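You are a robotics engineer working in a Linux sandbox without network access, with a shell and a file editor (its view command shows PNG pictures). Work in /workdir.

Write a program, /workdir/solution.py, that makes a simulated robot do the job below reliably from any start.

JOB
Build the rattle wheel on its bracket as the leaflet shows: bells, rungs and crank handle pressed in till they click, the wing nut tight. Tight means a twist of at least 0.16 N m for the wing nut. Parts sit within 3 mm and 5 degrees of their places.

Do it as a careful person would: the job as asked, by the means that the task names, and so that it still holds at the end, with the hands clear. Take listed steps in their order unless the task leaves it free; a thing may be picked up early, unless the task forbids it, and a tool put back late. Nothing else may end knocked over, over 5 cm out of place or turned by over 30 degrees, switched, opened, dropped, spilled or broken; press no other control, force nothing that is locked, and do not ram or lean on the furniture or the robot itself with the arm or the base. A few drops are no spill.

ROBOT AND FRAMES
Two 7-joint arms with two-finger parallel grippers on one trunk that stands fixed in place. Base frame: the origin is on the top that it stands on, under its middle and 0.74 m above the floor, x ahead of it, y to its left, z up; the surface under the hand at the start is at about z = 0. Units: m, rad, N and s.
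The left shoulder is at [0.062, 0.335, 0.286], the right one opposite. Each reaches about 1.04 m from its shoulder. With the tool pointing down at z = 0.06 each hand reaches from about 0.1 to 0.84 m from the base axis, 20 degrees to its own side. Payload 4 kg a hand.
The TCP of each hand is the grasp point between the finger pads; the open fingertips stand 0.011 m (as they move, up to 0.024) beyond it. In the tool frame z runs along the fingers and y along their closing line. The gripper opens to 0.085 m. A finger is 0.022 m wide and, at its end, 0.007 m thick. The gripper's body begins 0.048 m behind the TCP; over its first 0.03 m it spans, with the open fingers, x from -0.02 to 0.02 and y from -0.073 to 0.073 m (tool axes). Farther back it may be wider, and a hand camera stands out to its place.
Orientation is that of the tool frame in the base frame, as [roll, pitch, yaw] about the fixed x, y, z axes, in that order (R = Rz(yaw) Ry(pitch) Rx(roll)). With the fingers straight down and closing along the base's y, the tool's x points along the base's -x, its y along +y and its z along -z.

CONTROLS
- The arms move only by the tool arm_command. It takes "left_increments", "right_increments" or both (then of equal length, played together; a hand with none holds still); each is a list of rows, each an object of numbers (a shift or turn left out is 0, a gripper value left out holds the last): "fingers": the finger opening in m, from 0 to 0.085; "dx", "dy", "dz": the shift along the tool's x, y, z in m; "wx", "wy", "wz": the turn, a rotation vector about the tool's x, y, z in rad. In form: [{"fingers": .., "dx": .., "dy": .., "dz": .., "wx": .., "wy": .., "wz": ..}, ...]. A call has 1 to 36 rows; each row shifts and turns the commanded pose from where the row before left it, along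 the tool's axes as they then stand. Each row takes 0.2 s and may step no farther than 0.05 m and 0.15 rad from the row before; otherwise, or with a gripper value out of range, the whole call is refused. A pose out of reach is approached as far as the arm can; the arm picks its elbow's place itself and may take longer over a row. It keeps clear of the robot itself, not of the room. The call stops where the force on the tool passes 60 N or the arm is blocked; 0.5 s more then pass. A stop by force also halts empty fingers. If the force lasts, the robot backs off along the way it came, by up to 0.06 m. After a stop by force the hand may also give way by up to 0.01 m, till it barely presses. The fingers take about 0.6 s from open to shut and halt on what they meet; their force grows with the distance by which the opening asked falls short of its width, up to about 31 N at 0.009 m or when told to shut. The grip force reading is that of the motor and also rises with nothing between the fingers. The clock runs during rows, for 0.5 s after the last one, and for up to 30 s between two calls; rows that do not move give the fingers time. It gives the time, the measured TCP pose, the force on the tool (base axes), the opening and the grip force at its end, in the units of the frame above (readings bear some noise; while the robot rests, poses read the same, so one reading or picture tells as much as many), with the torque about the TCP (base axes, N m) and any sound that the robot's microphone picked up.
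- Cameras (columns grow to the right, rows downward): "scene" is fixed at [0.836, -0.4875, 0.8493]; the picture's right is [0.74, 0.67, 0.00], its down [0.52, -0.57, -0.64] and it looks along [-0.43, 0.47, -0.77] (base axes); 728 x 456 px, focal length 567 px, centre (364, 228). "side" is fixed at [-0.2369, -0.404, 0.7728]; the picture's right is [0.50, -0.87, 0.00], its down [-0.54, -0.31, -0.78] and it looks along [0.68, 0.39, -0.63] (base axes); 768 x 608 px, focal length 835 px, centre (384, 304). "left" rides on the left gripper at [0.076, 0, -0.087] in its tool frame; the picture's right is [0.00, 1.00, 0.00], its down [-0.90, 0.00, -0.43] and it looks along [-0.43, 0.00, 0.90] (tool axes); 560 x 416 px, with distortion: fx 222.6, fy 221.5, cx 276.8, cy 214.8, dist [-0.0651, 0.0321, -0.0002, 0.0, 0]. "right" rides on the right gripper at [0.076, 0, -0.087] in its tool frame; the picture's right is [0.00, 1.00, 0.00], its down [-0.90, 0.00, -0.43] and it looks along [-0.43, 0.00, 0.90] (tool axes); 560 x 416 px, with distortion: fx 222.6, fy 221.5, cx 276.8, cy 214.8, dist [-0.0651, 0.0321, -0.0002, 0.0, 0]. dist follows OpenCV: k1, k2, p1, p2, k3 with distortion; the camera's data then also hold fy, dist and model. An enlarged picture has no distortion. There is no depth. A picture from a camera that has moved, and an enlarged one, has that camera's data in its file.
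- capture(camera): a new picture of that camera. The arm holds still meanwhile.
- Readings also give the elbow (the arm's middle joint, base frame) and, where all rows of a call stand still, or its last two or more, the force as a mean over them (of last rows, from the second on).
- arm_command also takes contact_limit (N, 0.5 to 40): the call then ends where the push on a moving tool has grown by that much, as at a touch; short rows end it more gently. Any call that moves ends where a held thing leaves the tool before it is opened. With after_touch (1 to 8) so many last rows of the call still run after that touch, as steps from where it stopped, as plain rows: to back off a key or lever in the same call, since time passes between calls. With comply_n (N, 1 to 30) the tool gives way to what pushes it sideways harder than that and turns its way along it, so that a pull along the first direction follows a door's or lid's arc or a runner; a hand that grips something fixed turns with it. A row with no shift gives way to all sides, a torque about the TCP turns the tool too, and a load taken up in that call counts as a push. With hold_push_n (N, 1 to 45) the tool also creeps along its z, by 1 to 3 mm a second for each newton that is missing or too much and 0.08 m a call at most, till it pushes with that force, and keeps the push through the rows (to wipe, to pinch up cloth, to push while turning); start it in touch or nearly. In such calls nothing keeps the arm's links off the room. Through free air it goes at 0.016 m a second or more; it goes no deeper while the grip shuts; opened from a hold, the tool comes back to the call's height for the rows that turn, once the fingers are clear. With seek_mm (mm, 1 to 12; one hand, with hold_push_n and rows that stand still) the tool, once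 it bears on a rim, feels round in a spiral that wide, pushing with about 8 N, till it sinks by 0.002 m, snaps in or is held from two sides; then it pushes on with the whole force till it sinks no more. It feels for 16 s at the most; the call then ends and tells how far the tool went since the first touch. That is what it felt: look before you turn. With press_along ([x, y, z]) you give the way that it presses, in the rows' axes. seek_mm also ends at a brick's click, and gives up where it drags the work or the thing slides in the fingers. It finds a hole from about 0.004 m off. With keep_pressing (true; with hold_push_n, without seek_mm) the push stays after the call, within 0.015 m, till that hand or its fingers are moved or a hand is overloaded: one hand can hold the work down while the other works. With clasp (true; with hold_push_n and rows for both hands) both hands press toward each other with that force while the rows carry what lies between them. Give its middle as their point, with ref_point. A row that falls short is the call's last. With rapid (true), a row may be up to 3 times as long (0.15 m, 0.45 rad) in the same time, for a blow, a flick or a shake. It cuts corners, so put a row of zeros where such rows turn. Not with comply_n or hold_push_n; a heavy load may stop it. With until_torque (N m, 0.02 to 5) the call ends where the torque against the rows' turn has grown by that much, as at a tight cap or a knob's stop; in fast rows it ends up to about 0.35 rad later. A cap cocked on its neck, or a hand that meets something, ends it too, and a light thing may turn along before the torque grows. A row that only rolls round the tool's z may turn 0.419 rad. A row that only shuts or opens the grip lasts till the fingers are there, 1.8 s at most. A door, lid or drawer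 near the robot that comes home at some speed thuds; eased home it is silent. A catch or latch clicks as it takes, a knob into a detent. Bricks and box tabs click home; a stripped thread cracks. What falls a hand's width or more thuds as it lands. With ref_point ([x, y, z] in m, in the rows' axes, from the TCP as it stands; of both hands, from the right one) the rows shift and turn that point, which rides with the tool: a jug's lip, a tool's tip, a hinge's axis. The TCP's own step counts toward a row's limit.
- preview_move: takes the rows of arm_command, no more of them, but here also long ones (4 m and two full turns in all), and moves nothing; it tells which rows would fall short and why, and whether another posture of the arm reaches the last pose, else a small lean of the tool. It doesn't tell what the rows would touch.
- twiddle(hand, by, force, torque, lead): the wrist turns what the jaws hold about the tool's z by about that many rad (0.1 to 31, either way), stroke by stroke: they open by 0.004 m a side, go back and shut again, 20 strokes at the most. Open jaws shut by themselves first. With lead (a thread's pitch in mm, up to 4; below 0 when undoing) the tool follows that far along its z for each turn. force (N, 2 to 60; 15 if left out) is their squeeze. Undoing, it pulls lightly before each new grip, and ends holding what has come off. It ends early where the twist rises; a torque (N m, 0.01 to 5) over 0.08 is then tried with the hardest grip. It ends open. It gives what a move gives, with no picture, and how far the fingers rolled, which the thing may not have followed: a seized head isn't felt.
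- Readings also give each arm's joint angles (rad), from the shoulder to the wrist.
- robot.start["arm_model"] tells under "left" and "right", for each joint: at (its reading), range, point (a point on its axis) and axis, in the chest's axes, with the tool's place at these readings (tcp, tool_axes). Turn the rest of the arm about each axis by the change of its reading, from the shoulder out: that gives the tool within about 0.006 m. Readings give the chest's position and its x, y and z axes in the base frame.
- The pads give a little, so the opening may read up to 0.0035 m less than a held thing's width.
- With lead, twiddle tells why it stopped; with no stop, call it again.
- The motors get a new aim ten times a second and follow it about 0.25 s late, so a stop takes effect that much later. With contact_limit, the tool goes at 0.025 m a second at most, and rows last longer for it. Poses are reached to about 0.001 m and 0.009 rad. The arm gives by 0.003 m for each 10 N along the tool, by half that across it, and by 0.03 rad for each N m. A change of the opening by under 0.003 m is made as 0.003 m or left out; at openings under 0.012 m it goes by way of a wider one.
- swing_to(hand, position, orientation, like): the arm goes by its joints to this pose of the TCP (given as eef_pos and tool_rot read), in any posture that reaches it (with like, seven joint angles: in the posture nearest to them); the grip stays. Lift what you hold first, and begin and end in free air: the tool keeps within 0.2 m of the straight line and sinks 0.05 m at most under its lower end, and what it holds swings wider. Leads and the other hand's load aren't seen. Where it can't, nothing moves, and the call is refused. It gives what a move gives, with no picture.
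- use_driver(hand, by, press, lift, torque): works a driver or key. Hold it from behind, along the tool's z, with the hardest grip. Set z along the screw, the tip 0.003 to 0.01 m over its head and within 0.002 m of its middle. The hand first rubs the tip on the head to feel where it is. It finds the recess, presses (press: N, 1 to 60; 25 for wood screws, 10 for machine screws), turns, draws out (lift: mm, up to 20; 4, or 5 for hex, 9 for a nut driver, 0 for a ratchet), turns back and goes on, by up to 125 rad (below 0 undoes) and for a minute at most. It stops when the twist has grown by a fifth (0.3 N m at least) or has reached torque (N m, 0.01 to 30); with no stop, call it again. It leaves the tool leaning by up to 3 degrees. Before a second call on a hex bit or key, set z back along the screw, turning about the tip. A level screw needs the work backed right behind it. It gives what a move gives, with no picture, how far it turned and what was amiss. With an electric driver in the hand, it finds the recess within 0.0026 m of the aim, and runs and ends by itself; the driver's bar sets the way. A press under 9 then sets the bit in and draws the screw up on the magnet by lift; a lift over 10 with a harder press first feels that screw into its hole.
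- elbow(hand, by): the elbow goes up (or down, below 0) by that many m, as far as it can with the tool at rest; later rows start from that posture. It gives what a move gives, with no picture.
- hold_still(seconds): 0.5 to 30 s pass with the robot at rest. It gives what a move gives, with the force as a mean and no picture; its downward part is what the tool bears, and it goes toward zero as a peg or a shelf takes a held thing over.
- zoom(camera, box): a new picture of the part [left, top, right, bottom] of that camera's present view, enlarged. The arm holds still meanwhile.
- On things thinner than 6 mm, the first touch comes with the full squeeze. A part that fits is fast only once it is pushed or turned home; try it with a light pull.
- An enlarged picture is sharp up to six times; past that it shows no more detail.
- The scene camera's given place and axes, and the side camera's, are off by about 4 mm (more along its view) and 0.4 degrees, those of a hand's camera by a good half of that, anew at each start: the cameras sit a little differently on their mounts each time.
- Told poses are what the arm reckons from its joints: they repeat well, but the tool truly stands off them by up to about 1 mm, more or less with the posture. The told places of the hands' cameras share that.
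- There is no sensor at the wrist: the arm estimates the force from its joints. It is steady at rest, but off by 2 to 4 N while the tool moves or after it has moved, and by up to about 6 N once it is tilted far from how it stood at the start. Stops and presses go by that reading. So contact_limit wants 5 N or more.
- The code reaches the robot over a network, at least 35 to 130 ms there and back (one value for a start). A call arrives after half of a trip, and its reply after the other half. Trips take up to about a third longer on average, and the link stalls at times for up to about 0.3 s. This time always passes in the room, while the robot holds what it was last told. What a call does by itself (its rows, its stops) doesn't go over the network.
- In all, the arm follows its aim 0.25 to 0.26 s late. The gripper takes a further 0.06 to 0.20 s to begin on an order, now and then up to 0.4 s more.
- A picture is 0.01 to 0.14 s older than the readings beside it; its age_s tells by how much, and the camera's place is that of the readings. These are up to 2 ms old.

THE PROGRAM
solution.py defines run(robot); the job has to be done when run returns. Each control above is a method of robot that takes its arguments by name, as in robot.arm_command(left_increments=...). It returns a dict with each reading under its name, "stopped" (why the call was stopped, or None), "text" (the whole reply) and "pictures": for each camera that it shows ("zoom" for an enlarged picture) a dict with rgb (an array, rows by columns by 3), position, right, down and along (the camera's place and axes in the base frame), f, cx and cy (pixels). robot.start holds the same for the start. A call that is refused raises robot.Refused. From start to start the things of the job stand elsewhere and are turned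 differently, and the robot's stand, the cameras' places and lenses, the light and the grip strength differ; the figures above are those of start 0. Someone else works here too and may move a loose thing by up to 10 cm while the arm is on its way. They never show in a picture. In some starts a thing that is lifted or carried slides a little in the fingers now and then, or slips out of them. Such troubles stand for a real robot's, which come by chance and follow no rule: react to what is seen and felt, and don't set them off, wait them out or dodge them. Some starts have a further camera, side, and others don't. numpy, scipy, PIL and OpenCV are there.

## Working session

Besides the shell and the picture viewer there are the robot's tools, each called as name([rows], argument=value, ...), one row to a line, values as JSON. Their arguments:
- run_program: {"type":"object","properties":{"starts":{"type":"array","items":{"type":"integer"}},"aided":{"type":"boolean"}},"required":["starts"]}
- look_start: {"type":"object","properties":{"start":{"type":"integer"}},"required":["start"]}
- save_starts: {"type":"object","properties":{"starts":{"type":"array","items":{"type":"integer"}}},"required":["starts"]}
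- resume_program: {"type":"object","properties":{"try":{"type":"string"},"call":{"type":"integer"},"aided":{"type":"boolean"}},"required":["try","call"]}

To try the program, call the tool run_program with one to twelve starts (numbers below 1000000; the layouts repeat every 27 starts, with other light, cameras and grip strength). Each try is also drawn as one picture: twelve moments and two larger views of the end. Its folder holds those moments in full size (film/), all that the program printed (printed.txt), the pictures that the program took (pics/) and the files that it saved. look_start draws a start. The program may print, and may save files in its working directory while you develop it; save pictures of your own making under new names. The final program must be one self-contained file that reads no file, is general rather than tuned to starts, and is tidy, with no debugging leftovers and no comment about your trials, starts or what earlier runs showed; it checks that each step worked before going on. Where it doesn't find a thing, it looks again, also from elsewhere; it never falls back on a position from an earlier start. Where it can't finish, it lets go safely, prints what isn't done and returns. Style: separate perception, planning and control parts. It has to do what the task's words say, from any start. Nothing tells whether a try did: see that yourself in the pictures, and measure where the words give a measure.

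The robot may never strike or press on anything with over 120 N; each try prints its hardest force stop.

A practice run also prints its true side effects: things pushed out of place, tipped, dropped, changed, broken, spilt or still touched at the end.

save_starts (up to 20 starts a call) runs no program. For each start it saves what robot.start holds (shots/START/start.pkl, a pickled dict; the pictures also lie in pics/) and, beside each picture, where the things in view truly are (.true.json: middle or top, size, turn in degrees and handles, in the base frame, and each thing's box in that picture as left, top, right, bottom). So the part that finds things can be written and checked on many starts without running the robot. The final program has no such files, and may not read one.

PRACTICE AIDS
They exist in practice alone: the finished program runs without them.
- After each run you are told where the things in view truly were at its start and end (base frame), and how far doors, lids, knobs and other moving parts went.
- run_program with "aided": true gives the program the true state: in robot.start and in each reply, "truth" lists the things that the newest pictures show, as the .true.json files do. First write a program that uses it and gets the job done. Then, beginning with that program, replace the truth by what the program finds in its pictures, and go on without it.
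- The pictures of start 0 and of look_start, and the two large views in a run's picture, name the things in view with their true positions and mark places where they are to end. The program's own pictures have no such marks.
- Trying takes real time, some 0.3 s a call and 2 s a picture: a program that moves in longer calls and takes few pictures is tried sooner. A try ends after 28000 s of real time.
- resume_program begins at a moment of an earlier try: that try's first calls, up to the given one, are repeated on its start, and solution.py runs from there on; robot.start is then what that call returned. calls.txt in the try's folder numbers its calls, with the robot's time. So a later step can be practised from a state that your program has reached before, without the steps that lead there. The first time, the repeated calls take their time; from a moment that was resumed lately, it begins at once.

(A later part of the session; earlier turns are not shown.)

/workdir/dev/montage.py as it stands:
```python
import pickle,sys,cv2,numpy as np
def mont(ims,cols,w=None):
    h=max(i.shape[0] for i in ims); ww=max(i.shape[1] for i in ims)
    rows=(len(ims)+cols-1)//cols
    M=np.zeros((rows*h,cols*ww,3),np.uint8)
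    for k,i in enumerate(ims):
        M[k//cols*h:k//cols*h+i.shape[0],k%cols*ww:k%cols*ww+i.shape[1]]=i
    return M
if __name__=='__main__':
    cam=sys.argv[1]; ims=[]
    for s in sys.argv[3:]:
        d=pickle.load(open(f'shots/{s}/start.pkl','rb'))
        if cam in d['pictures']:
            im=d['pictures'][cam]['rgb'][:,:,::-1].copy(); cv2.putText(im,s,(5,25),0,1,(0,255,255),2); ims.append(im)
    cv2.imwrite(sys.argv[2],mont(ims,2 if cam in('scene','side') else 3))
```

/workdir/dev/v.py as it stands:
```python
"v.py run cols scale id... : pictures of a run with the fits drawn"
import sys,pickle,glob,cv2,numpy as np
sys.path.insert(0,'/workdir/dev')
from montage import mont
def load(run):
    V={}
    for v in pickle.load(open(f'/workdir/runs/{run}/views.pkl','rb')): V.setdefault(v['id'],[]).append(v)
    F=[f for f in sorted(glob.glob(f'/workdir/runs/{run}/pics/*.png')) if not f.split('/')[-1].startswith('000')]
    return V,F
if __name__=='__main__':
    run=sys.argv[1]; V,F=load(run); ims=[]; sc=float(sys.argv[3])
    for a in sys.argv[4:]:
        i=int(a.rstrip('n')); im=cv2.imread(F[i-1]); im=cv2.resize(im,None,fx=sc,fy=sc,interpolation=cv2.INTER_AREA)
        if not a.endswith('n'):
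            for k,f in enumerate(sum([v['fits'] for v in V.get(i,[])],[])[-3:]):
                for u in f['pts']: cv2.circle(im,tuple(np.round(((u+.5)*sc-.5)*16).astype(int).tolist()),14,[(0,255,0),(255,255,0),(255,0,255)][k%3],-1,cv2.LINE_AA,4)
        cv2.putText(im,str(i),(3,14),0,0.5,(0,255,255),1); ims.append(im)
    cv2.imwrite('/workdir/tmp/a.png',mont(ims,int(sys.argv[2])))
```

```bash
cd /workdir; W=150 dev/lg 046_start85 70 700 | grep -v -E "locate (holder|cover)|swing_to|true wheel" | grep -v -E "^  #[0-9]+ [0-9]+s . .* g8[45]" | head -48
```

```text
  #71 157s r (701.2 -16.1 115.3 h75 t9.9) n13  F[0.9, 0.4, 1.7] Tz0.07 g38.1 q7 0.94  
  #72 158s r (701.1 -17.2 99.8 h75 t9.8) n3  F[0.7, -0.3, 0.7] Tz-0.05 g38.1 q7 0.95  
  #73 160s r (701.6 -15.3 99.9 h75 t9.9) n2  F[0.4, -0.3, 0.7] Tz-0.08 g38.1 q7 0.95  
  #74 161s r (701.8 -15.8 100.6 h75 t10.2) n1  F[0.5, -0.3, 0.6] Tz-0.12 g24.8 q7 0.95  
  #75 164s r (701.7 -16.1 100.5 h-4 t9.9) n13  F[-1.9, 2.6, 0.9] Tz0.03 g24.8 q7 -0.43  
  #76 165s r (701.6 -16.2 100.1 h-4 t9.9) n1  F[0.8, -0.1, 1.3] Tz0.04 g38.1 q7 -0.43  
  #77 166s r (701.4 -17.3 125.2 h-4 t9.9) n3  F[0.4, -0.2, 0.2] Tz0.07 g38.1 q7 -0.44  
    fit hub disc pic[25] (701.3 -15.6 29.2 y26.5 l0.0) sup 0.93 n419 d[ 0.3 -0.3  0.3  0.   0.  -0.1]
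    fit hub disc pic[27] (701.3 -15.0 29.5 y26.5 l0.0) sup 0.96 n573 d[ 0.6  0.3  0.6  0.   0.  -0. ]
    plan_transfer cost 1.97 right pick (613.1 -22.9 55.7 h-9 t10.0) place (677.2 -27.0 78.2 h26 t10.0) w20 0.9s
  #82 175s r (605.7 -21.5 99.7 h-9 t10.4) n16  F[1.8, -0.3, 1.2] Tz0.05 g32.9 q7 -0.50  
    locate bell pic[28] (613.7 -23.1 19.0 y-174.4 l0.0) sup 0.85 n172 d[ 0.3 -0.   0.   0.   0.   0. ]
  #84 177s r (608.5 -22.3 81.3 h-9 t9.8) n3  F[0.4, 0.9, 1.2] Tz-0.02 g32.9 q7 -0.49  
  #85 178s r (612.9 -23.6 55.4 h-9 t9.7) n6 contact=8 F[0.2, 0.2, 0.4] Tz-0.02 g32.9 q7 -0.48  
  #86 180s r (613.5 -22.8 57.1 h-9 t9.8) n1  F[0.7, -0.2, 1.6] Tz-0.06 g19.2 q7 -0.48  
    fit bell pic[29] (613.0 -22.6 19.0 y-174.4 l0.0) sup 0.76 n205 d[ 0.9 -0.2  0.   0.   0.   0. ]
      in hand, expected (613.9 -22.7 19.0 y-174.4 l0.0)
      truth brass bell [612. -23.  34.] yaw 96.0 tilt 0
INJECT bell 0.38
  #88 183s r (651.9 -25.5 134.7 h12 t9.7) n10  F[1.8, -1.2, 1.1] Tz0.22 g0.0 q7 -0.12 DROPPED: the held thing left the tool 
bell 1 pressed in: the bell slipped out of the fingers
  #89 184s r (651.9 -25.5 134.6 h12 t9.7) n1  F[2.0, -1.2, 1.0] Tz0.19 g0.0 q7 -0.12  
  #90 186s r (652.2 -25.6 180.3 h12 t9.8) n6 contact=20 F[0.7, 0.4, -0.1] Tz-0.06 g0.0 q7 -0.13  
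    fit hub disc pic[31] (701.3 -15.0 29.7 y26.6 l0.0) sup 0.96 n573 d[0.6 0.3 0.7 0.  0.  0.1]
    fit bell pic[32] (677.6 -27.1 41.4 y26.6 l0.0) sup 0.16 n37 d[-0.6 -0.3 -0.3  0.   0.   0. ] best of 2, first 0.02
    leads [[390.0, -362.0, 8.0], [615.0, -25.0, 26.0], [608.0, 26.0, 26.0], [791.0, -238.0, 35.0]] 
    find_part bell pic[33, 34, 35] at [ 390. -362.    8.] -> (451.9 -316.7 6.8 y-171.0 l71.6) sup 0.24 n229 ev -3.3 12.2s
      truth brass bell [563. -28.  34.] yaw 96.0 tilt 0
    find_part bell pic[36, 37, 38] at [615. -25.  26.] -> (571.8 13.5 42.8 y-58.3 l121.6) sup 0.31 n232 ev -2.1 12.2s
      truth brass bell [563. -28.  34.] yaw 96.0 tilt 0
    find_part bell pic[39, 40, 41] at [608.  26.  26.] -> (629.2 51.9 10.9 y-10.8 l84.2) sup 0.31 n185 ev -1.9 13.6s
      truth brass bell [654. -33.   9.] yaw 6.0 tilt 77
    find_part bell pic[42, 43, 44] at [ 791. -238.   35.] -> (0.0 0.0 0.0 y0.0 l0.0) sup 0.00 n0 ev -0.0 11.6s
      truth brass bell [654. -33.   9.] yaw 6.0 tilt 77
    find_part bell pic[45, 46, 47] at [652. -25.  50.] -> (647.2 -49.9 19.1 y-111.4 l76.7) sup 0.36 n220 ev -1.4 20.3s
      truth brass bell [654. -33.   9.] yaw 6.0 tilt 77
    leads [[520.0, -78.0, 35.0], [572.0, -76.0, 41.0]] 
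    find_part bell pic[49, 50, 51] at [520. -78.  35.] -> (0.0 0.0 0.0 y0.0 l0.0) sup 0.00 n0 ev -0.0 22.1s
      truth brass bell [563. -28.  34.] yaw 96.0 tilt 0
    find_part bell pic[52, 53, 54] at [572. -76.  41.] -> (512.4 -29.1 43.2 y-117.3 l56.2) sup 0.37 n182 ev -1.1 15.1s
      truth brass bell [563. -28.  34.] yaw 96.0 tilt 0
    find_part bell pic[55, 56, 57] at [562. -25.  53.] -> (554.9 19.5 18.0 y59.1 l20.9) sup 0.47 n177 ev 0.3 14.1s
      truth brass bell [563. -28.  34.] yaw 96.0 tilt 0
    find_part bell pic[58, 59, 60] at [ 652. -115.    8.] -> (668.9 -66.1 24.0 y153.2 l107.1) sup 0.43 n109 ev -0.2 11.8s
      truth brass bell [654. -33.   9.] yaw 6.0 tilt 77
    find_part bell pic[61, 62, 63] at [652.  65.   8.] -> (629.7 47.7 7.8 y10.4 l80.1) sup 0.32 n176 ev -1.7 14.2s
      truth brass bell [654. -33.   9.] yaw 6.0 tilt 77
    find_part bell pic[64, 65, 66] at [742. -25.  50.] -> (0.0 0.0 0.0 y0.0 l0.0) sup 0.00 n0 ev -0.0 15.2s
```

```bash
cd /workdir; python dev/v.py 046_start85 3 0.9 30 39 40 45 46 47 58 59 60
```

```text
(no output)
```

View /workdir/tmp/a.png

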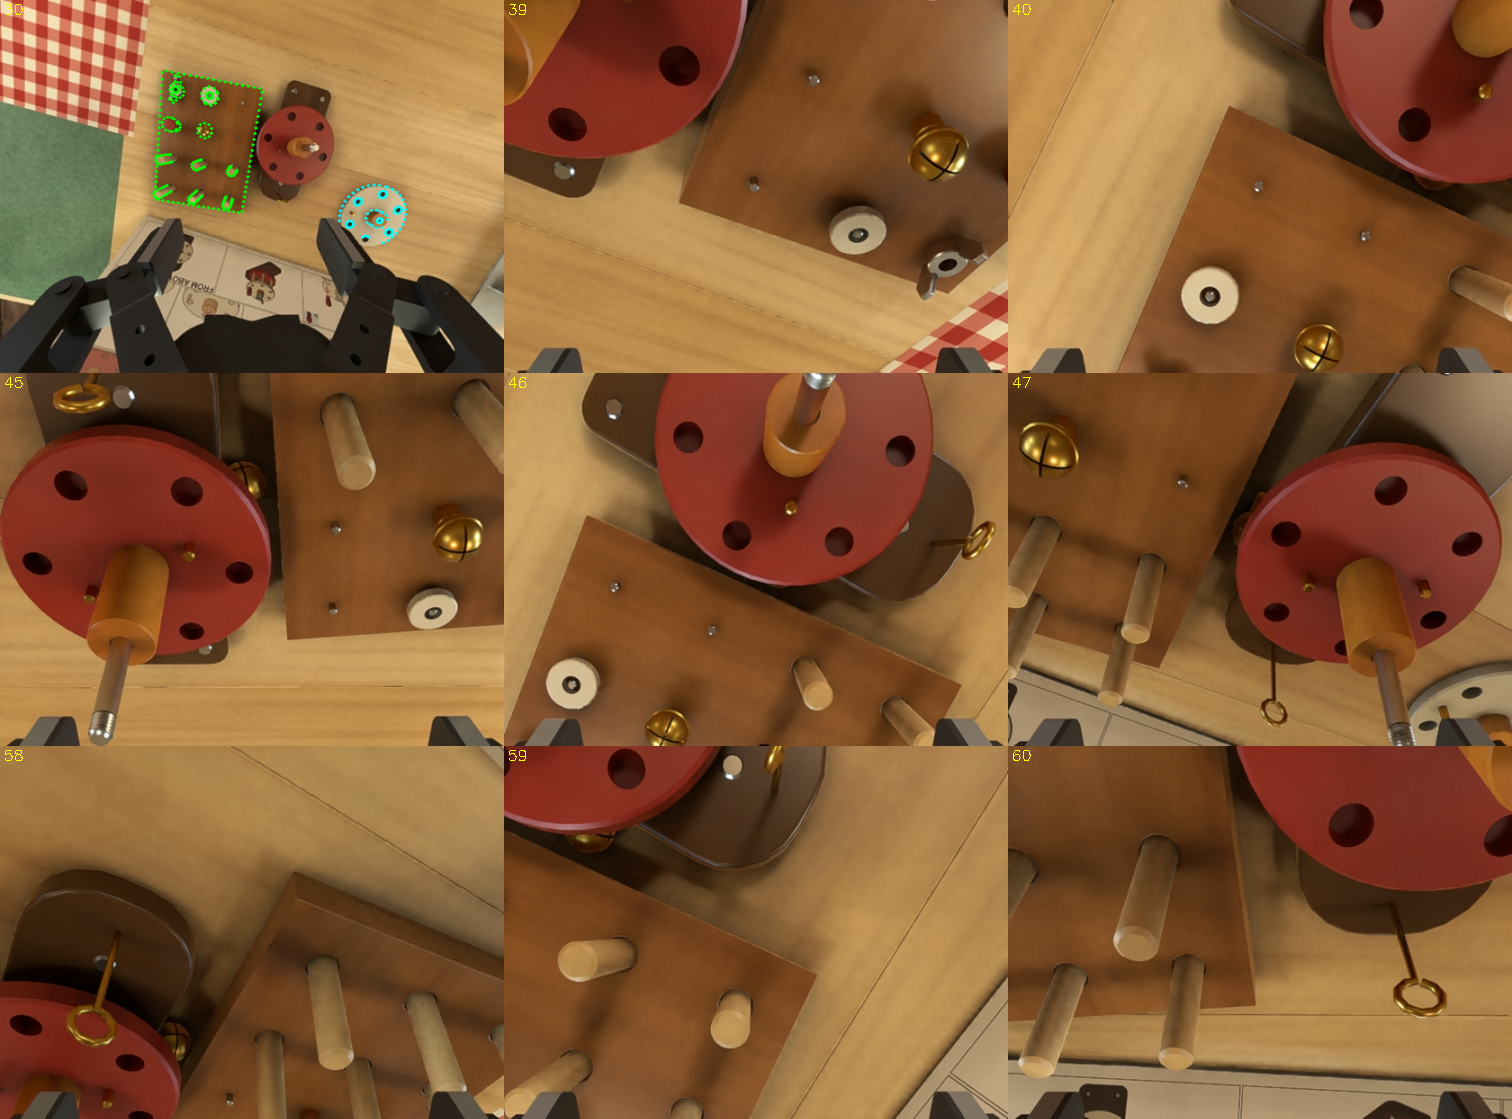

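```bash
cd /workdir; sed -n 60,251p src/10_geometry.py; cat dev/sol.py; cat dev/build.sh
```

```text
    result = np.eye(4)
    result[:3, :3] = pose[:3, :3].T
    result[:3, 3] = -pose[:3, :3].T @ pose[:3, 3]
    return result


def apply(pose, points):
    return np.asarray(points, float) @ pose[:3, :3].T + pose[:3, 3]


def bearing(vector):
    return float(np.arctan2(vector[1], vector[0]))


def yaw_of(pose):
    return bearing(pose[:2, 0])


def lean_of(pose):
    """The angle between a pose's z and the vertical."""
    return float(np.arccos(np.clip(pose[2, 2], -1, 1)))


def apart(a, b):
    """The level distance of two poses."""
    return float(np.linalg.norm(a[:2, 3] - b[:2, 3]))


def wrap(angle, period=TURN):
    return (angle + period / 2) % period - period / 2


def unit(vectors):
    return vectors / np.maximum(np.linalg.norm(vectors, axis=-1, keepdims=True), 1e-12)


class Solids:
    """A set of boxes and cylinders, to tell what hides a point and what is in the way."""

    def __init__(self, items=()):
        self.items = list(items)  # (pose of the middle, half sizes, is a cylinder)

    @staticmethod
    def box(x, y, z):
        low, high = np.sort(np.array([x, y, z], float)).T
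        return Solids([(shift(*(low + high) / 2), (high - low) / 2, False)])

    @staticmethod
    def cylinder(radius, z):
        return Solids([(shift(z=np.mean(z)), np.array([radius, radius, np.ptp(z) / 2]), True)])

    def __add__(self, other):
        return Solids(self.items + other.items)

    def moved(self, pose):
        return Solids((pose @ middle, half, curved) for middle, half, curved in self.items)

    def gaps(self, points, far=30.0):
        """How far each point (columns) is from each solid (rows): below 0 inside, `far` at the most."""
        result = np.full((len(self.items), len(points)), float(far))
        for row, (middle, half, curved) in zip(result, self.items):
            offsets = points - middle[:3, 3]
            near = np.einsum('ij,ij->i', offsets, offsets) < (np.linalg.norm(half) + far) ** 2
            if not near.any():
                continue
            local = np.abs(offsets[near] @ middle[:3, :3])
            if curved:
                beyond = np.c_[np.hypot(local[:, 0], local[:, 1]) - half[0], local[:, 2] - half[2]]
            else:
                beyond = local - half
            row[near] = np.minimum(far, np.linalg.norm(np.maximum(beyond, 0), axis=1) + np.minimum(beyond.max(1), 0))
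        return result

    def hide(self, eye, points, slack=0.15):
        """Which of the points the solids hide from the eye."""
        if not self.items or not len(points):
            return np.zeros(len(points), bool)
        middles, half, curved = (np.array(column) for column in zip(*self.items))
        half = np.maximum(half - slack, 1e-3)[:, None]
        start = np.einsum('mi,mij->mj', eye - middles[:, :3, 3], middles[:, :3, :3])[:, None]
        ray = (points - eye) @ middles[:, :3, :3]
        ray[np.abs(ray) < 1e-9] = 1e-9
        one, other = (-half - start) / ray, (half - start) / ray
        enter, leave = np.minimum(one, other).max(2), np.maximum(one, other).min(2)
        a = (ray[..., :2] ** 2).sum(2)
        b = (ray[..., :2] * start[..., :2]).sum(2)
        square = b * b - a * ((start[..., :2] ** 2).sum(2) - half[..., 0] ** 2)
        root = np.sqrt(np.maximum(square, 0))
        enter = np.where(curved[:, None], np.maximum(enter, (-b - root) / a), enter)
        leave = np.where(curved[:, None], np.minimum(leave, (-b + root) / a), leave)
        return ((enter < leave) & (enter < 1) & (leave > 0)).any(0)

    def surface(self, step):
        """Points on the solids' surfaces."""
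        clouds = [np.zeros((0, 3))]
        for middle, half, curved in self.items:
            axes = [np.linspace(-h, h, int(np.ceil(2 * h / step)) + 1) for h in half]
            if curved:
                angles = np.linspace(0, TURN, max(8, int(TURN * half[0] / step)), endpoint=False)
                ring = np.c_[np.cos(angles), np.sin(angles)]
                layers = [(half[0], z) for z in axes[2]]
                layers += [(r, z) for r in np.arange(0, half[0] - step / 2, step) for z in axes[2][[0, -1]]]
                cloud = np.vstack([np.c_[r * ring, np.full(len(ring), z)] for r, z in layers])
            else:
                cloud = np.stack(np.meshgrid(*axes), -1).reshape(-1, 3)
                cloud = cloud[(np.abs(cloud) > half - 1e-6).any(1)]
            clouds.append(apply(middle, cloud))
        return np.vstack(clouds)


class Lathe:
    """A turned surface. Its profile of (radius, height) runs with the material on its left."""

    def __init__(self, *profile):
        self.profile = np.array(profile, float)
        along = np.diff(self.profile, axis=0)
        self.lengths = np.linalg.norm(along, axis=1)
        self.normals = unit(along)[:, ::-1] * [1, -1]

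    def edges(self, eye, step):
        """Points and directions of the outline and the creases that show to the eye."""
        range_, toward = max(np.hypot(eye[0], eye[1]), 1e-6), bearing(eye)
        points, directions = [np.zeros((0, 3))], [np.zeros((0, 3))]
        for (r, z), before, after in zip(self.profile[1:-1], self.normals, self.normals[1:]):
            angles = np.linspace(0, TURN, max(10, int(TURN * r / step)), endpoint=False)
            sight = np.c_[range_ * np.cos(angles) - r, np.full(len(angles), eye[2] - z)]
            front_before, front_after = sight @ before > 0, sight @ after > 0
            convex = before[0] * after[1] - before[1] * after[0] > 0
            shown = (convex & (front_before != front_after)) | (front_before & front_after & (before @ after < 0.5))
            angles = angles[shown] + toward
            points.append(np.c_[r * np.cos(angles), r * np.sin(angles), np.full(len(angles), z)])
            directions.append(np.c_[-np.sin(angles), np.cos(angles), np.zeros(len(angles))])
        for a, b, normal, length in zip(self.profile, self.profile[1:], self.normals, self.lengths):
            cosine = (a[0] - normal[1] * (eye[2] - a[1]) / max(normal[0], 1e-6)) / range_
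            count = int(round(length / step))
            if normal[0] < 0.05 or abs(cosine) >= 1 or not count:
                continue
            r, z = (a + (b - a) * (np.arange(count)[:, None] + 0.5) / count).T
            for angle in toward + np.arccos(cosine) * np.array([1, -1]):
                out = np.array([np.cos(angle), np.sin(angle)])
                points.append(np.c_[r[:, None] * out, z])
                directions.append(np.tile(np.r_[-normal[1] * out, normal[0]], (count, 1)))
        return np.vstack(points), np.vstack(directions)


class Outline:
    """Straight edges through a row of corners."""

    def __init__(self, corners, closed=True):
        corners = np.array(corners, float)
        self.corners = np.vstack([corners, corners[:1]]) if closed else corners

    def edges(self, eye, step):
        along = np.diff(self.corners, axis=0)
        ends = np.r_[0, np.cumsum(np.linalg.norm(along, axis=1))]
        count = max(2, int(ends[-1] / step))
        spots = (np.arange(count) + 0.5) / count * ends[-1]
        side = np.searchsorted(ends, spots) - 1
        directions = unit(along)[side]
        return self.corners[side] + directions * (spots - ends[side])[:, None], directions


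class Shape:
    """A rigid thing: the pieces whose edges can be seen, and the solids that fill it."""

    def __init__(self, name, pieces, solids, level, hull=None):
        self.name = name
        self.pieces = [p if isinstance(p, tuple) else (p, np.eye(4)) for p in pieces]
        self.solids = solids  # lies within the thing
        self.hull = hull or solids  # holds the thing
        self.level = level  # the height at which most of its edges lie
        self.cloud = self.hull.surface(5.0)
        self.radius, self.height = np.hypot(*self.cloud[:, :2].T).max(), self.cloud[:, 2].max()

    def edges(self, pose, eye, step):
        points, directions = [], []
        for piece, place in self.pieces:
            at = pose @ place
            p, d = piece.edges(apply(inverse(at), eye), step)
            points.append(apply(at, p))
            directions.append(d @ at[:3, :3].T)
        return np.vstack(points), np.vstack(directions)

    def joined(self, others):
        """This shape with others, given as (shape, pose in this one's frame), as one thing."""
        pieces, solids = list(self.pieces), self.solids
        for other, place in others:
            pieces += [(piece, place @ at) for piece, at in other.pieces]
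            solids = solids + other.solids.moved(place)
        return Shape(self.name, pieces, solids, self.level)


"""Builds the rattle wheel on its bracket, in the order of the leaflet.

Parts of this file: geometry, the models of the things, perception, planning, control, the job.
Lengths are in mm and angles in rad; poses are 4 x 4 matrices in the robot's base frame.
"""
import contextlib
import copy
import functools
import itertools
from collections import namedtuple

import cv2
import numpy as np
from scipy.ndimage import gaussian_filter1d, maximum_filter
from scipy.optimize import least_squares
from scipy.spatial.transform import Rotation

# ======================================================================================
# Geometry
# ======================================================================================

DEG = np.pi / 180
TURN = 2 * np.pi


def shift(x=0.0, y=0.0, z=0.0):
    pose = np.eye(4)
    pose[:3, 3] = x, y, z
    return pose


def twist(step):
    """The pose made of a shift (first three numbers) and a rotation vector (last three)."""
    pose = shift(*step[:3])
    pose[:3, :3] = Rotation.from_rotvec(step[3:]).as_matrix()
    return pose


def untwist(pose):
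    return np.r_[pose[:3, 3], Rotation.from_matrix(pose[:3, :3]).as_rotvec()]


def about(axis, angle):
    i, j = {'x': (1, 2), 'y': (2, 0), 'z': (0, 1)}[axis]
    pose = np.eye(4)
    pose[i, i] = pose[j, j] = np.cos(angle)
    pose[j, i], pose[i, j] = np.sin(angle), -np.sin(angle)
    return pose


def upright(x, y, z, yaw=0.0):
    return shift(x, y, z) @ about('z', yaw)


def on_circle(radius, angle, z=0.0):
    return shift(radius * np.cos(angle), radius * np.sin(angle), z)


def inverse(pose):
    result = np.eye(4)
    result[:3, :3] = pose[:3, :3].T
    result[:3, 3] = -pose[:3, :3].T @ pose[:3, 3]
    return result


def apply(pose, points):
    return np.asarray(points, float) @ pose[:3, :3].T + pose[:3, 3]


def bearing(vector):
    return float(np.arctan2(vector[1], vector[0]))


def yaw_of(pose):
    return bearing(pose[:2, 0])


def lean_of(pose):
    """The angle between a pose's z and the vertical."""
    return float(np.arccos(np.clip(pose[2, 2], -1, 1)))


def apart(a, b):
    """The level distance of two poses."""
    return float(np.linalg.norm(a[:2, 3] - b[:2, 3]))


def wrap(angle, period=TURN):
    return (angle + period / 2) % period - period / 2


def unit(vectors):
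    return vectors / np.maximum(np.linalg.norm(vectors, axis=-1, keepdims=True), 1e-12)


class Solids:
    """A set of boxes and cylinders, to tell what hides a point and what is in the way."""

    def __init__(self, items=()):
        self.items = list(items)  # (pose of the middle, half sizes, is a cylinder)

    @staticmethod
    def box(x, y, z):
        low, high = np.sort(np.array([x, y, z], float)).T
        return Solids([(shift(*(low + high) / 2), (high - low) / 2, False)])

    @staticmethod
    def cylinder(radius, z):
        return Solids([(shift(z=np.mean(z)), np.array([radius, radius, np.ptp(z) / 2]), True)])

    def __add__(self, other):
        return Solids(self.items + other.items)

    def moved(self, pose):
        return Solids((pose @ middle, half, curved) for middle, half, curved in self.items)

    def gaps(self, points, far=30.0):
        """How far each point (columns) is from each solid (rows): below 0 inside, `far` at the most."""
        result = np.full((len(self.items), len(points)), float(far))
        for row, (middle, half, curved) in zip(result, self.items):
            offsets = points - middle[:3, 3]
            near = np.einsum('ij,ij->i', offsets, offsets) < (np.linalg.norm(half) + far) ** 2
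            if not near.any():
                continue
            local = np.abs(offsets[near] @ middle[:3, :3])
            if curved:
                beyond = np.c_[np.hypot(local[:, 0], local[:, 1]) - half[0], local[:, 2] - half[2]]
            else:
                beyond = local - half
            row[near] = np.minimum(far, np.linalg.norm(np.maximum(beyond, 0), axis=1) + np.minimum(beyond.max(1), 0))
        return result

    def hide(self, eye, points, slack=0.15):
        """Which of the points the solids hide from the eye."""
        if not self.items or not len(points):
            return np.zeros(len(points), bool)
        middles, half, curved = (np.array(column) for column in zip(*self.items))
        half = np.maximum(half - slack, 1e-3)[:, None]
        start = np.einsum('mi,mij->mj', eye - middles[:, :3, 3], middles[:, :3, :3])[:, None]
        ray = (points - eye) @ middles[:, :3, :3]
        ray[np.abs(ray) < 1e-9] = 1e-9
        one, other = (-half - start) / ray, (half - start) / ray
        enter, leave = np.minimum(one, other).max(2), np.maximum(one, other).min(2)
        a = (ray[..., :2] ** 2).sum(2)
        b = (ray[..., :2] * start[..., :2]).sum(2)
        square = b * b - a * ((start[..., :2] ** 2).sum(2) - half[..., 0] ** 2)
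        root = np.sqrt(np.maximum(square, 0))
        enter = np.where(curved[:, None], np.maximum(enter, (-b - root) / a), enter)
        leave = np.where(curved[:, None], np.minimum(leave, (-b + root) / a), leave)
        return ((enter < leave) & (enter < 1) & (leave > 0)).any(0)

    def surface(self, step):
        """Points on the solids' surfaces."""
        clouds = [np.zeros((0, 3))]
        for middle, half, curved in self.items:
            axes = [np.linspace(-h, h, int(np.ceil(2 * h / step)) + 1) for h in half]
            if curved:
                angles = np.linspace(0, TURN, max(8, int(TURN * half[0] / step)), endpoint=False)
                ring = np.c_[np.cos(angles), np.sin(angles)]
                layers = [(half[0], z) for z in axes[2]]
                layers += [(r, z) for r in np.arange(0, half[0] - step / 2, step) for z in axes[2][[0, -1]]]
                cloud = np.vstack([np.c_[r * ring, np.full(len(ring), z)] for r, z in layers])
            else:
                cloud = np.stack(np.meshgrid(*axes), -1).reshape(-1, 3)
                cloud = cloud[(np.abs(cloud) > half - 1e-6).any(1)]
            clouds.append(apply(middle, cloud))
        return np.vstack(clouds)


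class Lathe:
    """A turned surface. Its profile of (radius, height) runs with the material on its left."""

    def __init__(self, *profile):
        self.profile = np.array(profile, float)
        along = np.diff(self.profile, axis=0)
        self.lengths = np.linalg.norm(along, axis=1)
        self.normals = unit(along)[:, ::-1] * [1, -1]
< truncated lines 370-2531 >
...:
            reach = 4 + index // 4 / 2
            stroke = on_circle(reach, (index // 2 * 67.5 + index % 2 * 90) * DEG)[:3, 3]
            arm.nudge(stroke, -2 * stroke, stroke, step=0.6 * reach)
            if arm.pose[2, 3] < level - 2.2:
                return True
        arm.nudge((0, 0, 7))
        return False

    def over_axle(self, goal):
        """Brings the held part's bore over the axle's tip."""
        above = self.on_axle(AXLE_TOP + 7, yaw_of(goal))
        self.carry(above)
        self.check_hold()
        self.align(above)

    def slide_down(self, height):
        """Lowers the held part along the axle to within 4 mm of a height, working it past what it catches on."""
        for _ in range(6):
            if not self.lower(height) or self.height_on_axle() < height + 4:
                return
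            self.check_hold()
            if self.height_on_axle() > height + 4 and not self.scrub():
                break
        raise Setback(f'the {self.arm.held.shape.name} stuck on its way down the axle')

    def thread_on(self, shape, release):
        """Puts a part on the axle and lets it go at a height, unless it has fallen into its place."""
        part = self.choose(shape)
        if np.linalg.norm(part.pose[:3, 3] - self.on_axle(SEATS[shape])[:3, 3]) > 3.5:
            if self.missed_axle:
                self.measure_axle()
            goal = self.fetch(part, lambda: [self.on_axle(max(release, SEATS[shape]))], True, ABOVE_AXLE)
            self.over_axle(goal)
            self.missed_axle = True
            self.slide_down(release)
            self.let_go(part.pose)
        part.put(self.on_axle(SEATS[shape], yaw_of(part.pose)))
        self.confirm_on_axle(part)
        self.missed_axle = False

    def confirm_on_axle(self, part):
        """Checks in a picture that a part lies at its height on the axle."""
        shape, seat = part.shape, self.on_axle(SEATS[part.shape])
        self.stand_off(self.axle, AXLE_TOP, 15)
        if shape in PEGS:
            height = part.pose[2, 3] if self.see_wheel(part) else np.inf
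        else:
            view = self.arm.look(apply(seat, (0, 0, shape.height)), 50)
            fix = fit([view], shape, seat, (0.4, 0.4, 3, 0, 0, 0), self.world.screens(part), widths=(14, 8, 4, 3))
            height = fix.pose[2, 3] if fix.support > CLUTTER else np.inf
        if abs(height - seat[2, 3]) > 2.5:
            part.put(part.pose)
            part.astray = True
            raise Setback(f'the {shape.name} does not lie in its place')
        part.mounted = True

    def mount_spacer(self):
        self.thread_on(SPACER, 64)

    def mount_hub(self):
        self.thread_on(HUB, SEATS[HUB] - 2)

    def mount_washer(self):
        self.thread_on(WASHER, SEATS[WASHER] + 0.5)

    def mount_cover(self):
        """The cover goes over the rungs with its peg in line with the bells."""
        part, hub = self.choose(COVER), self.world.one(HUB)

        def goals():
            return [hub.pose @ upright(0, 0, SEATS[COVER] - SEATS[HUB], yaw) for yaw in (0, np.pi)]

        if lean_of(part.pose) > DEG or apart(part.pose, self.axle) < 10:
            self.rescue(part)
            self.search(part)
        self.overlook()
        plan = plan_transfer(self.world, [self.arm], part, goals(), False, ABOVE_AXLE)
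        if plan is None or plan.cost > 3.2:
            freer = plan_transfer(self.world, [self.arm], part, goals()[:1], True, ABOVE_AXLE)
            if freer and (plan is None or freer.cost + 1 < plan.cost):
                self.spin_wheel(hub, yaw_of(freer.goal), np.pi, 15 * DEG)
        self.stand_off(self.axle, AXLE_TOP, 15)
        self.watch_wheel(hub)
        goal = self.fetch(part, goals, False, ABOVE_AXLE)
        self.over_axle(goal)
        self.slide_down(RUNG_TOP + 5)
        arm, fix = self.arm, self.look_in_hand((1, 1, 3, 0, 0, 0.2))
        if fix.support > SURE:
            part.put(part.pose @ about('z', yaw_of(inverse(part.local) @ fix.pose)), arm)
        for offset in np.array([0, 2.5, -2.5, 5, -5, 7.5, -7.5]) * DEG:
            arm.swivel(self.axle[:3, 3], wrap(yaw_of(goal) + offset - yaw_of(part.pose)))
            self.lower(SEATS[COVER] - 2)
            if self.height_on_axle() < RUNG_TOP - 3:
                break
            arm.nudge((0, 0, 3))
        else:
            raise Setback('the cover disc did not go over the rungs')
        if self.height_on_axle() > SEATS[COVER] + 1.5:
            arm.press(16, 10)
        self.confirm_on_axle(self.let_go(goal, hub))

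    # ---- turning the wheel

    def spin_wheel(self, disc_thing, yaw, period, tolerance):
        """Turns the wheel by a disc's boss, or by the crank once that is on, till the disc has the yaw."""
        arm, hub, crank = self.arm, self.world.one(HUB), self.world.one(CRANK)
        handle = crank if crank.mounted else disc_thing
        grip = Grip(GRIPS[handle.shape].width, handle.shape.height - 13)
        for _ in range(6):
            angle = wrap(yaw - yaw_of(disc_thing.pose), period)
            if abs(angle) < tolerance:
                return
            tool, angle = plan_stroke(self.world, arm, handle, grip, angle)
            if tool is None:
                raise Setback('no way to reach the wheel to turn it')
            self.travel(shift(z=15) @ tool, grip.width + ROOM_TO_CLOSE)
            arm.settle(tool)
            arm.set_gap(0)
            hub.put(arm.swivel(disc_thing.pose[:3, 3], angle) @ hub.pose)
            arm.set_gap(grip.width + ROOM_TO_CLOSE)
            arm.glide(arm.line(shift(z=25) @ arm.aim, 13))
            self.watch_wheel(disc_thing)
        raise Setback('the wheel did not turn as it should')

    def set_wheel(self):
        cover = self.world.one(COVER)
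        self.overlook()
        self.stand_off(self.axle, AXLE_TOP + 12, 15)
        self.watch_wheel(cover)
        self.spin_wheel(cover, yaw_of(self.world.one(BRACKET).pose) + CRANK_FROM_EYE, TURN, 2 * DEG)

    # ---- pressing parts in

    def present(self, disc_thing, part, sockets):
        """Turns a free socket toward the arm, if none is handy as the wheel stands."""
        hub = self.world.one(HUB)

        def cost_after(angle):
            before = hub.pose
            hub.put(before @ about('z', angle))
            goals = [disc_thing.pose @ each for each in sockets]
            plan = plan_transfer(self.world, [self.arm], part, goals, True, ABOVE_RUNGS)
            hub.put(before)
            return plan.cost if plan else np.inf

        as_it_stands = cost_after(0.0)
        if as_it_stands > 3.2:
            near = bearing(self.arm.shoulder - self.axle[:3, 3]) - yaw_of(disc_thing.pose)
            angle = min((wrap(near - bearing(each[:3, 3])) for each in sockets), key=abs)
            if cost_after(angle) + 1 < as_it_stands:
                self.spin_wheel(disc_thing, yaw_of(disc_thing.pose) + angle, TURN, 15 * DEG)

    def hop(self):
        """Taps the held part down around the spot where it bears, till it sinks; says whether it did."""
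        arm, last = self.arm, np.zeros(3)
        for offset in hop_pattern(1.7 if arm.held.shape is RUNG else 1.2)[1:]:
            level = arm.pose[2, 3]
            arm.nudge((0, 0, level + 2 - arm.aim[2, 3]), offset - last, (0, 0, 0), (0, 0, -6))
            last = offset
            if arm.pose[2, 3] < level - 2 or arm.heard(*CLICKS):
                return True
        arm.nudge((0, 0, 7), -last)
        return False

    def set_in(self, part, disc_thing, sockets):
        """Takes a part and sets it in one of a disc's sockets, as far as the grip can push it."""
        depth = SOCKETS[part.shape][2]
        if disc_thing.shape is HUB:
            self.present(disc_thing, part, sockets)
        goal = self.fetch(part, lambda: [disc_thing.pose @ socket for socket in sockets], True, ABOVE_RUNGS)
        arm, socket = self.arm, inverse(disc_thing.pose) @ goal

        def over_socket(height):
            return shift(z=height) @ disc_thing.pose @ socket

        def sunk():
            return arm.heard(*CLICKS) or part.pose[2, 3] < over_socket(depth - 3)[2, 3]

        for _ in range(3):
            self.carry(over_socket(depth + 10))
            self.check_hold()
            self.watch_wheel(disc_thing)
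            if apart(part.pose, over_socket(0)) < 4:
                break
        self.align(over_socket(depth + 3))
        self.sounds.clear()
        for may_hop in (True, True, False):
            arm.nudge((0, 0, over_socket(-2)[2, 3] - part.pose[2, 3]), step=4, contact_limit=8)
            if not sunk():
                self.check_hold()
            if sunk():
                break
            if not (may_hop and self.hop()):
                raise Setback(f'the {part.shape.name} missed its place')
        arm.press(16, 3)
        self.let_go(over_socket(0), disc_thing)
        arm.glide(arm.line(shift(z=part.shape.height - GRIPS[part.shape].floor + 8) @ arm.aim, 10))

    def thumb_press(self, part):
        """Presses on a part's top with the shut fingers; says whether it clicked."""
        arm = self.arm
        for _ in range(3):
            tool = plan_stance(self.world, arm, part.pose, Grip(0, part.shape.height), 0, part)
            if tool is None:
                raise Setback(f'no way to reach the top of the {part.shape.name}')
            self.travel(shift(z=10) @ tool, 0)
            before = part.pose
            self.watch_wheel(part.carrier)
            if apart(before, part.pose) < 4:
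                break
        arm.settle(shift(*part.pose[:3, 3] - before[:3, 3] + (0, 0, 6)) @ tool)
        arm.nudge((0, 0, -10), step=4, contact_limit=8)
        arm.press(52, 6)
        arm.glide(arm.line(shift(z=12) @ arm.aim, 8))
        return arm.heard(*CLICKS)

    def press_in(self, shape):
        part, disc_thing = self.choose(shape), self.world.one(SOCKETS[shape][0])
        sockets = self.world.free_sockets(shape)
        misses = [np.linalg.norm((disc_thing.pose @ socket - part.pose)[:3, 3]) for socket in sockets]
        if min(misses) < 3.5 and lean_of(part.pose) < DEG:
            part.put(disc_thing.pose @ sockets[np.argmin(misses)], disc_thing)
        else:
            self.set_in(part, disc_thing, sockets)
        if not (self.arm.heard(*CLICKS) or self.thumb_press(part)):
            part.astray = True
            raise Setback(f'the {shape.name} did not click')
        part.mounted = True

    def press_again(self):
        """Something has popped out of its seat: presses on the parts in reach till one clicks."""
        covered = self.world.one(COVER).mounted
        self.sounds.clear()
        for part in self.world.things:
            if part.mounted and part.shape in ((CRANK,) if covered else (RUNG, BELL)) and self.thumb_press(part):
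                return

    def mount_bell(self):
        self.press_in(BELL)

    def mount_rung(self):
        self.press_in(RUNG)

    def mount_crank(self):
        self.press_in(CRANK)

    # ---- the wing nut

    def mount_nut(self):
        part = self.choose(NUT)
        if not part.mounted:
            self.start_nut(part)
        self.tighten_nut(part)

    def start_nut(self, part):
        """Sets the nut on the axle's tip and turns it, till a light pull shows that it has taken the thread."""
        goal = self.fetch(part, lambda: [self.on_axle(THREAD_START)], True, ABOVE_AXLE)
        self.over_axle(goal)
        arm, above = self.arm, self.on_axle(AXLE_TOP + 4, yaw_of(goal))
        for offset in hop_pattern(1.1)[:13]:
            if offset.any():
                self.align(shift(*offset) @ above)
            self.lower(THREAD_START - 4)
            arm.nudge((0, 0, -2.5), (0, 0, 0))
            arm.swivel(self.axle[:3, 3], FIRST_TURN)
            level = arm.pose[2, 3]
            arm.nudge((0, 0, level + 6 - arm.aim[2, 3]), (0, 0, 0), step=3)
            if arm.pose[2, 3] < level + 2.5:
                arm.nudge((0, 0, -6), step=3)
                arm.held, part.mounted, self.run_down = None, True, 0.0
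                part.put(self.on_axle(THREAD_START, yaw_of(part.pose)))
                return arm.set_gap(FORK_OPEN)
        raise Setback('the wing nut did not take the thread')

    def tighten_nut(self, part):
        """Runs the nut down by half turns, with the fingers as a fork on its wings, till the twist rises."""
        arm, planned_for = self.arm, self.axle
        middle = plan_fork(self.world, arm, part, self.on_axle(SEATS[NUT]))
        if middle is None:
            raise Impasse('no way to reach the wing nut to turn it')
        self.travel(shift(z=20) @ middle, FORK_OPEN)
        if not self.watch_nut():
            part.mounted, part.astray = False, True
            raise Setback('the wing nut does not show on the axle')
        middle = shift(*(self.axle - planned_for)[:2, 3]) @ middle
        arm.settle(middle)
        wings = heading_of(middle) - yaw_of(part.pose)
        for _ in range(20):
            wings = wrap(wings + 35 * DEG, np.pi) - 35 * DEG
            arm.run(arm.line(middle @ about('z', self.rolled(middle)), 5), FORK_OPEN)
            arm.roll(wings - self.rolled(middle), 0.4)
            arm.set_gap(FORK_GAP)
            if self.run_down < FREE_TURNS:
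                halted = arm.roll(FORK_SWING - wings, 0.3, until_torque=1.0)
            else:
                halted = arm.roll(FORK_SWING - wings, 0.07, until_torque=0.35)
            tight = halted and self.nip_up()
            self.run_down += max(0.0, self.rolled(middle) - FORK_PLAY - wings)
            wings = max(wings, self.rolled(middle) - FORK_PLAY)
            if tight:
                break
        arm.roll(-10 * DEG, 0.1, until_torque=1.0)
        arm.set_gap(FORK_OPEN)
        arm.glide(arm.line(shift(z=20) @ arm.aim, 10))
        shown = self.watch_nut()
        if not (shown and tight and (self.run_down > FREE_TURNS or part.pose[2, 3] < SEATS[NUT] + 2.6)):
            raise Setback('the wing nut is not tight on its seat')

    def rolled(self, middle):
        return yaw_of(inverse(middle) @ self.arm.aim)

    def nip_up(self):
        """Turns on in small steps till the twist, or the fingers that it forces apart, show that the nut is tight."""
        arm = self.arm
        for _ in range(8):
            arm.rest()
            if arm.torque[2] > TIGHT or arm.gap > FORK_GAP + 2.5:
                return True
            arm.roll(4 * DEG, 0.1, until_torque=1.0)
        return False


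def run(robot):
    job = Job(robot)
    try:
        job.work()
    except Impasse as impasse:
        print(f'Stopped: {impasse}. Not done: {", ".join(name for name, _ in job.steps)}.')
    try:
        job.finish()
    except (Setback, robot.Refused) as setback:
        print(f'The hand could not be taken away: {setback}')
#!/bin/bash
# build.sh [experiment file]: concatenates the parts; dev/sol.py is the plain program for offline use
cd /workdir; cat src/*.py > dev/sol.py
if [ -n "$1" ]; then cat dev/sol.py "$@" > solution.py; else cp dev/sol.py solution.py; fi
```

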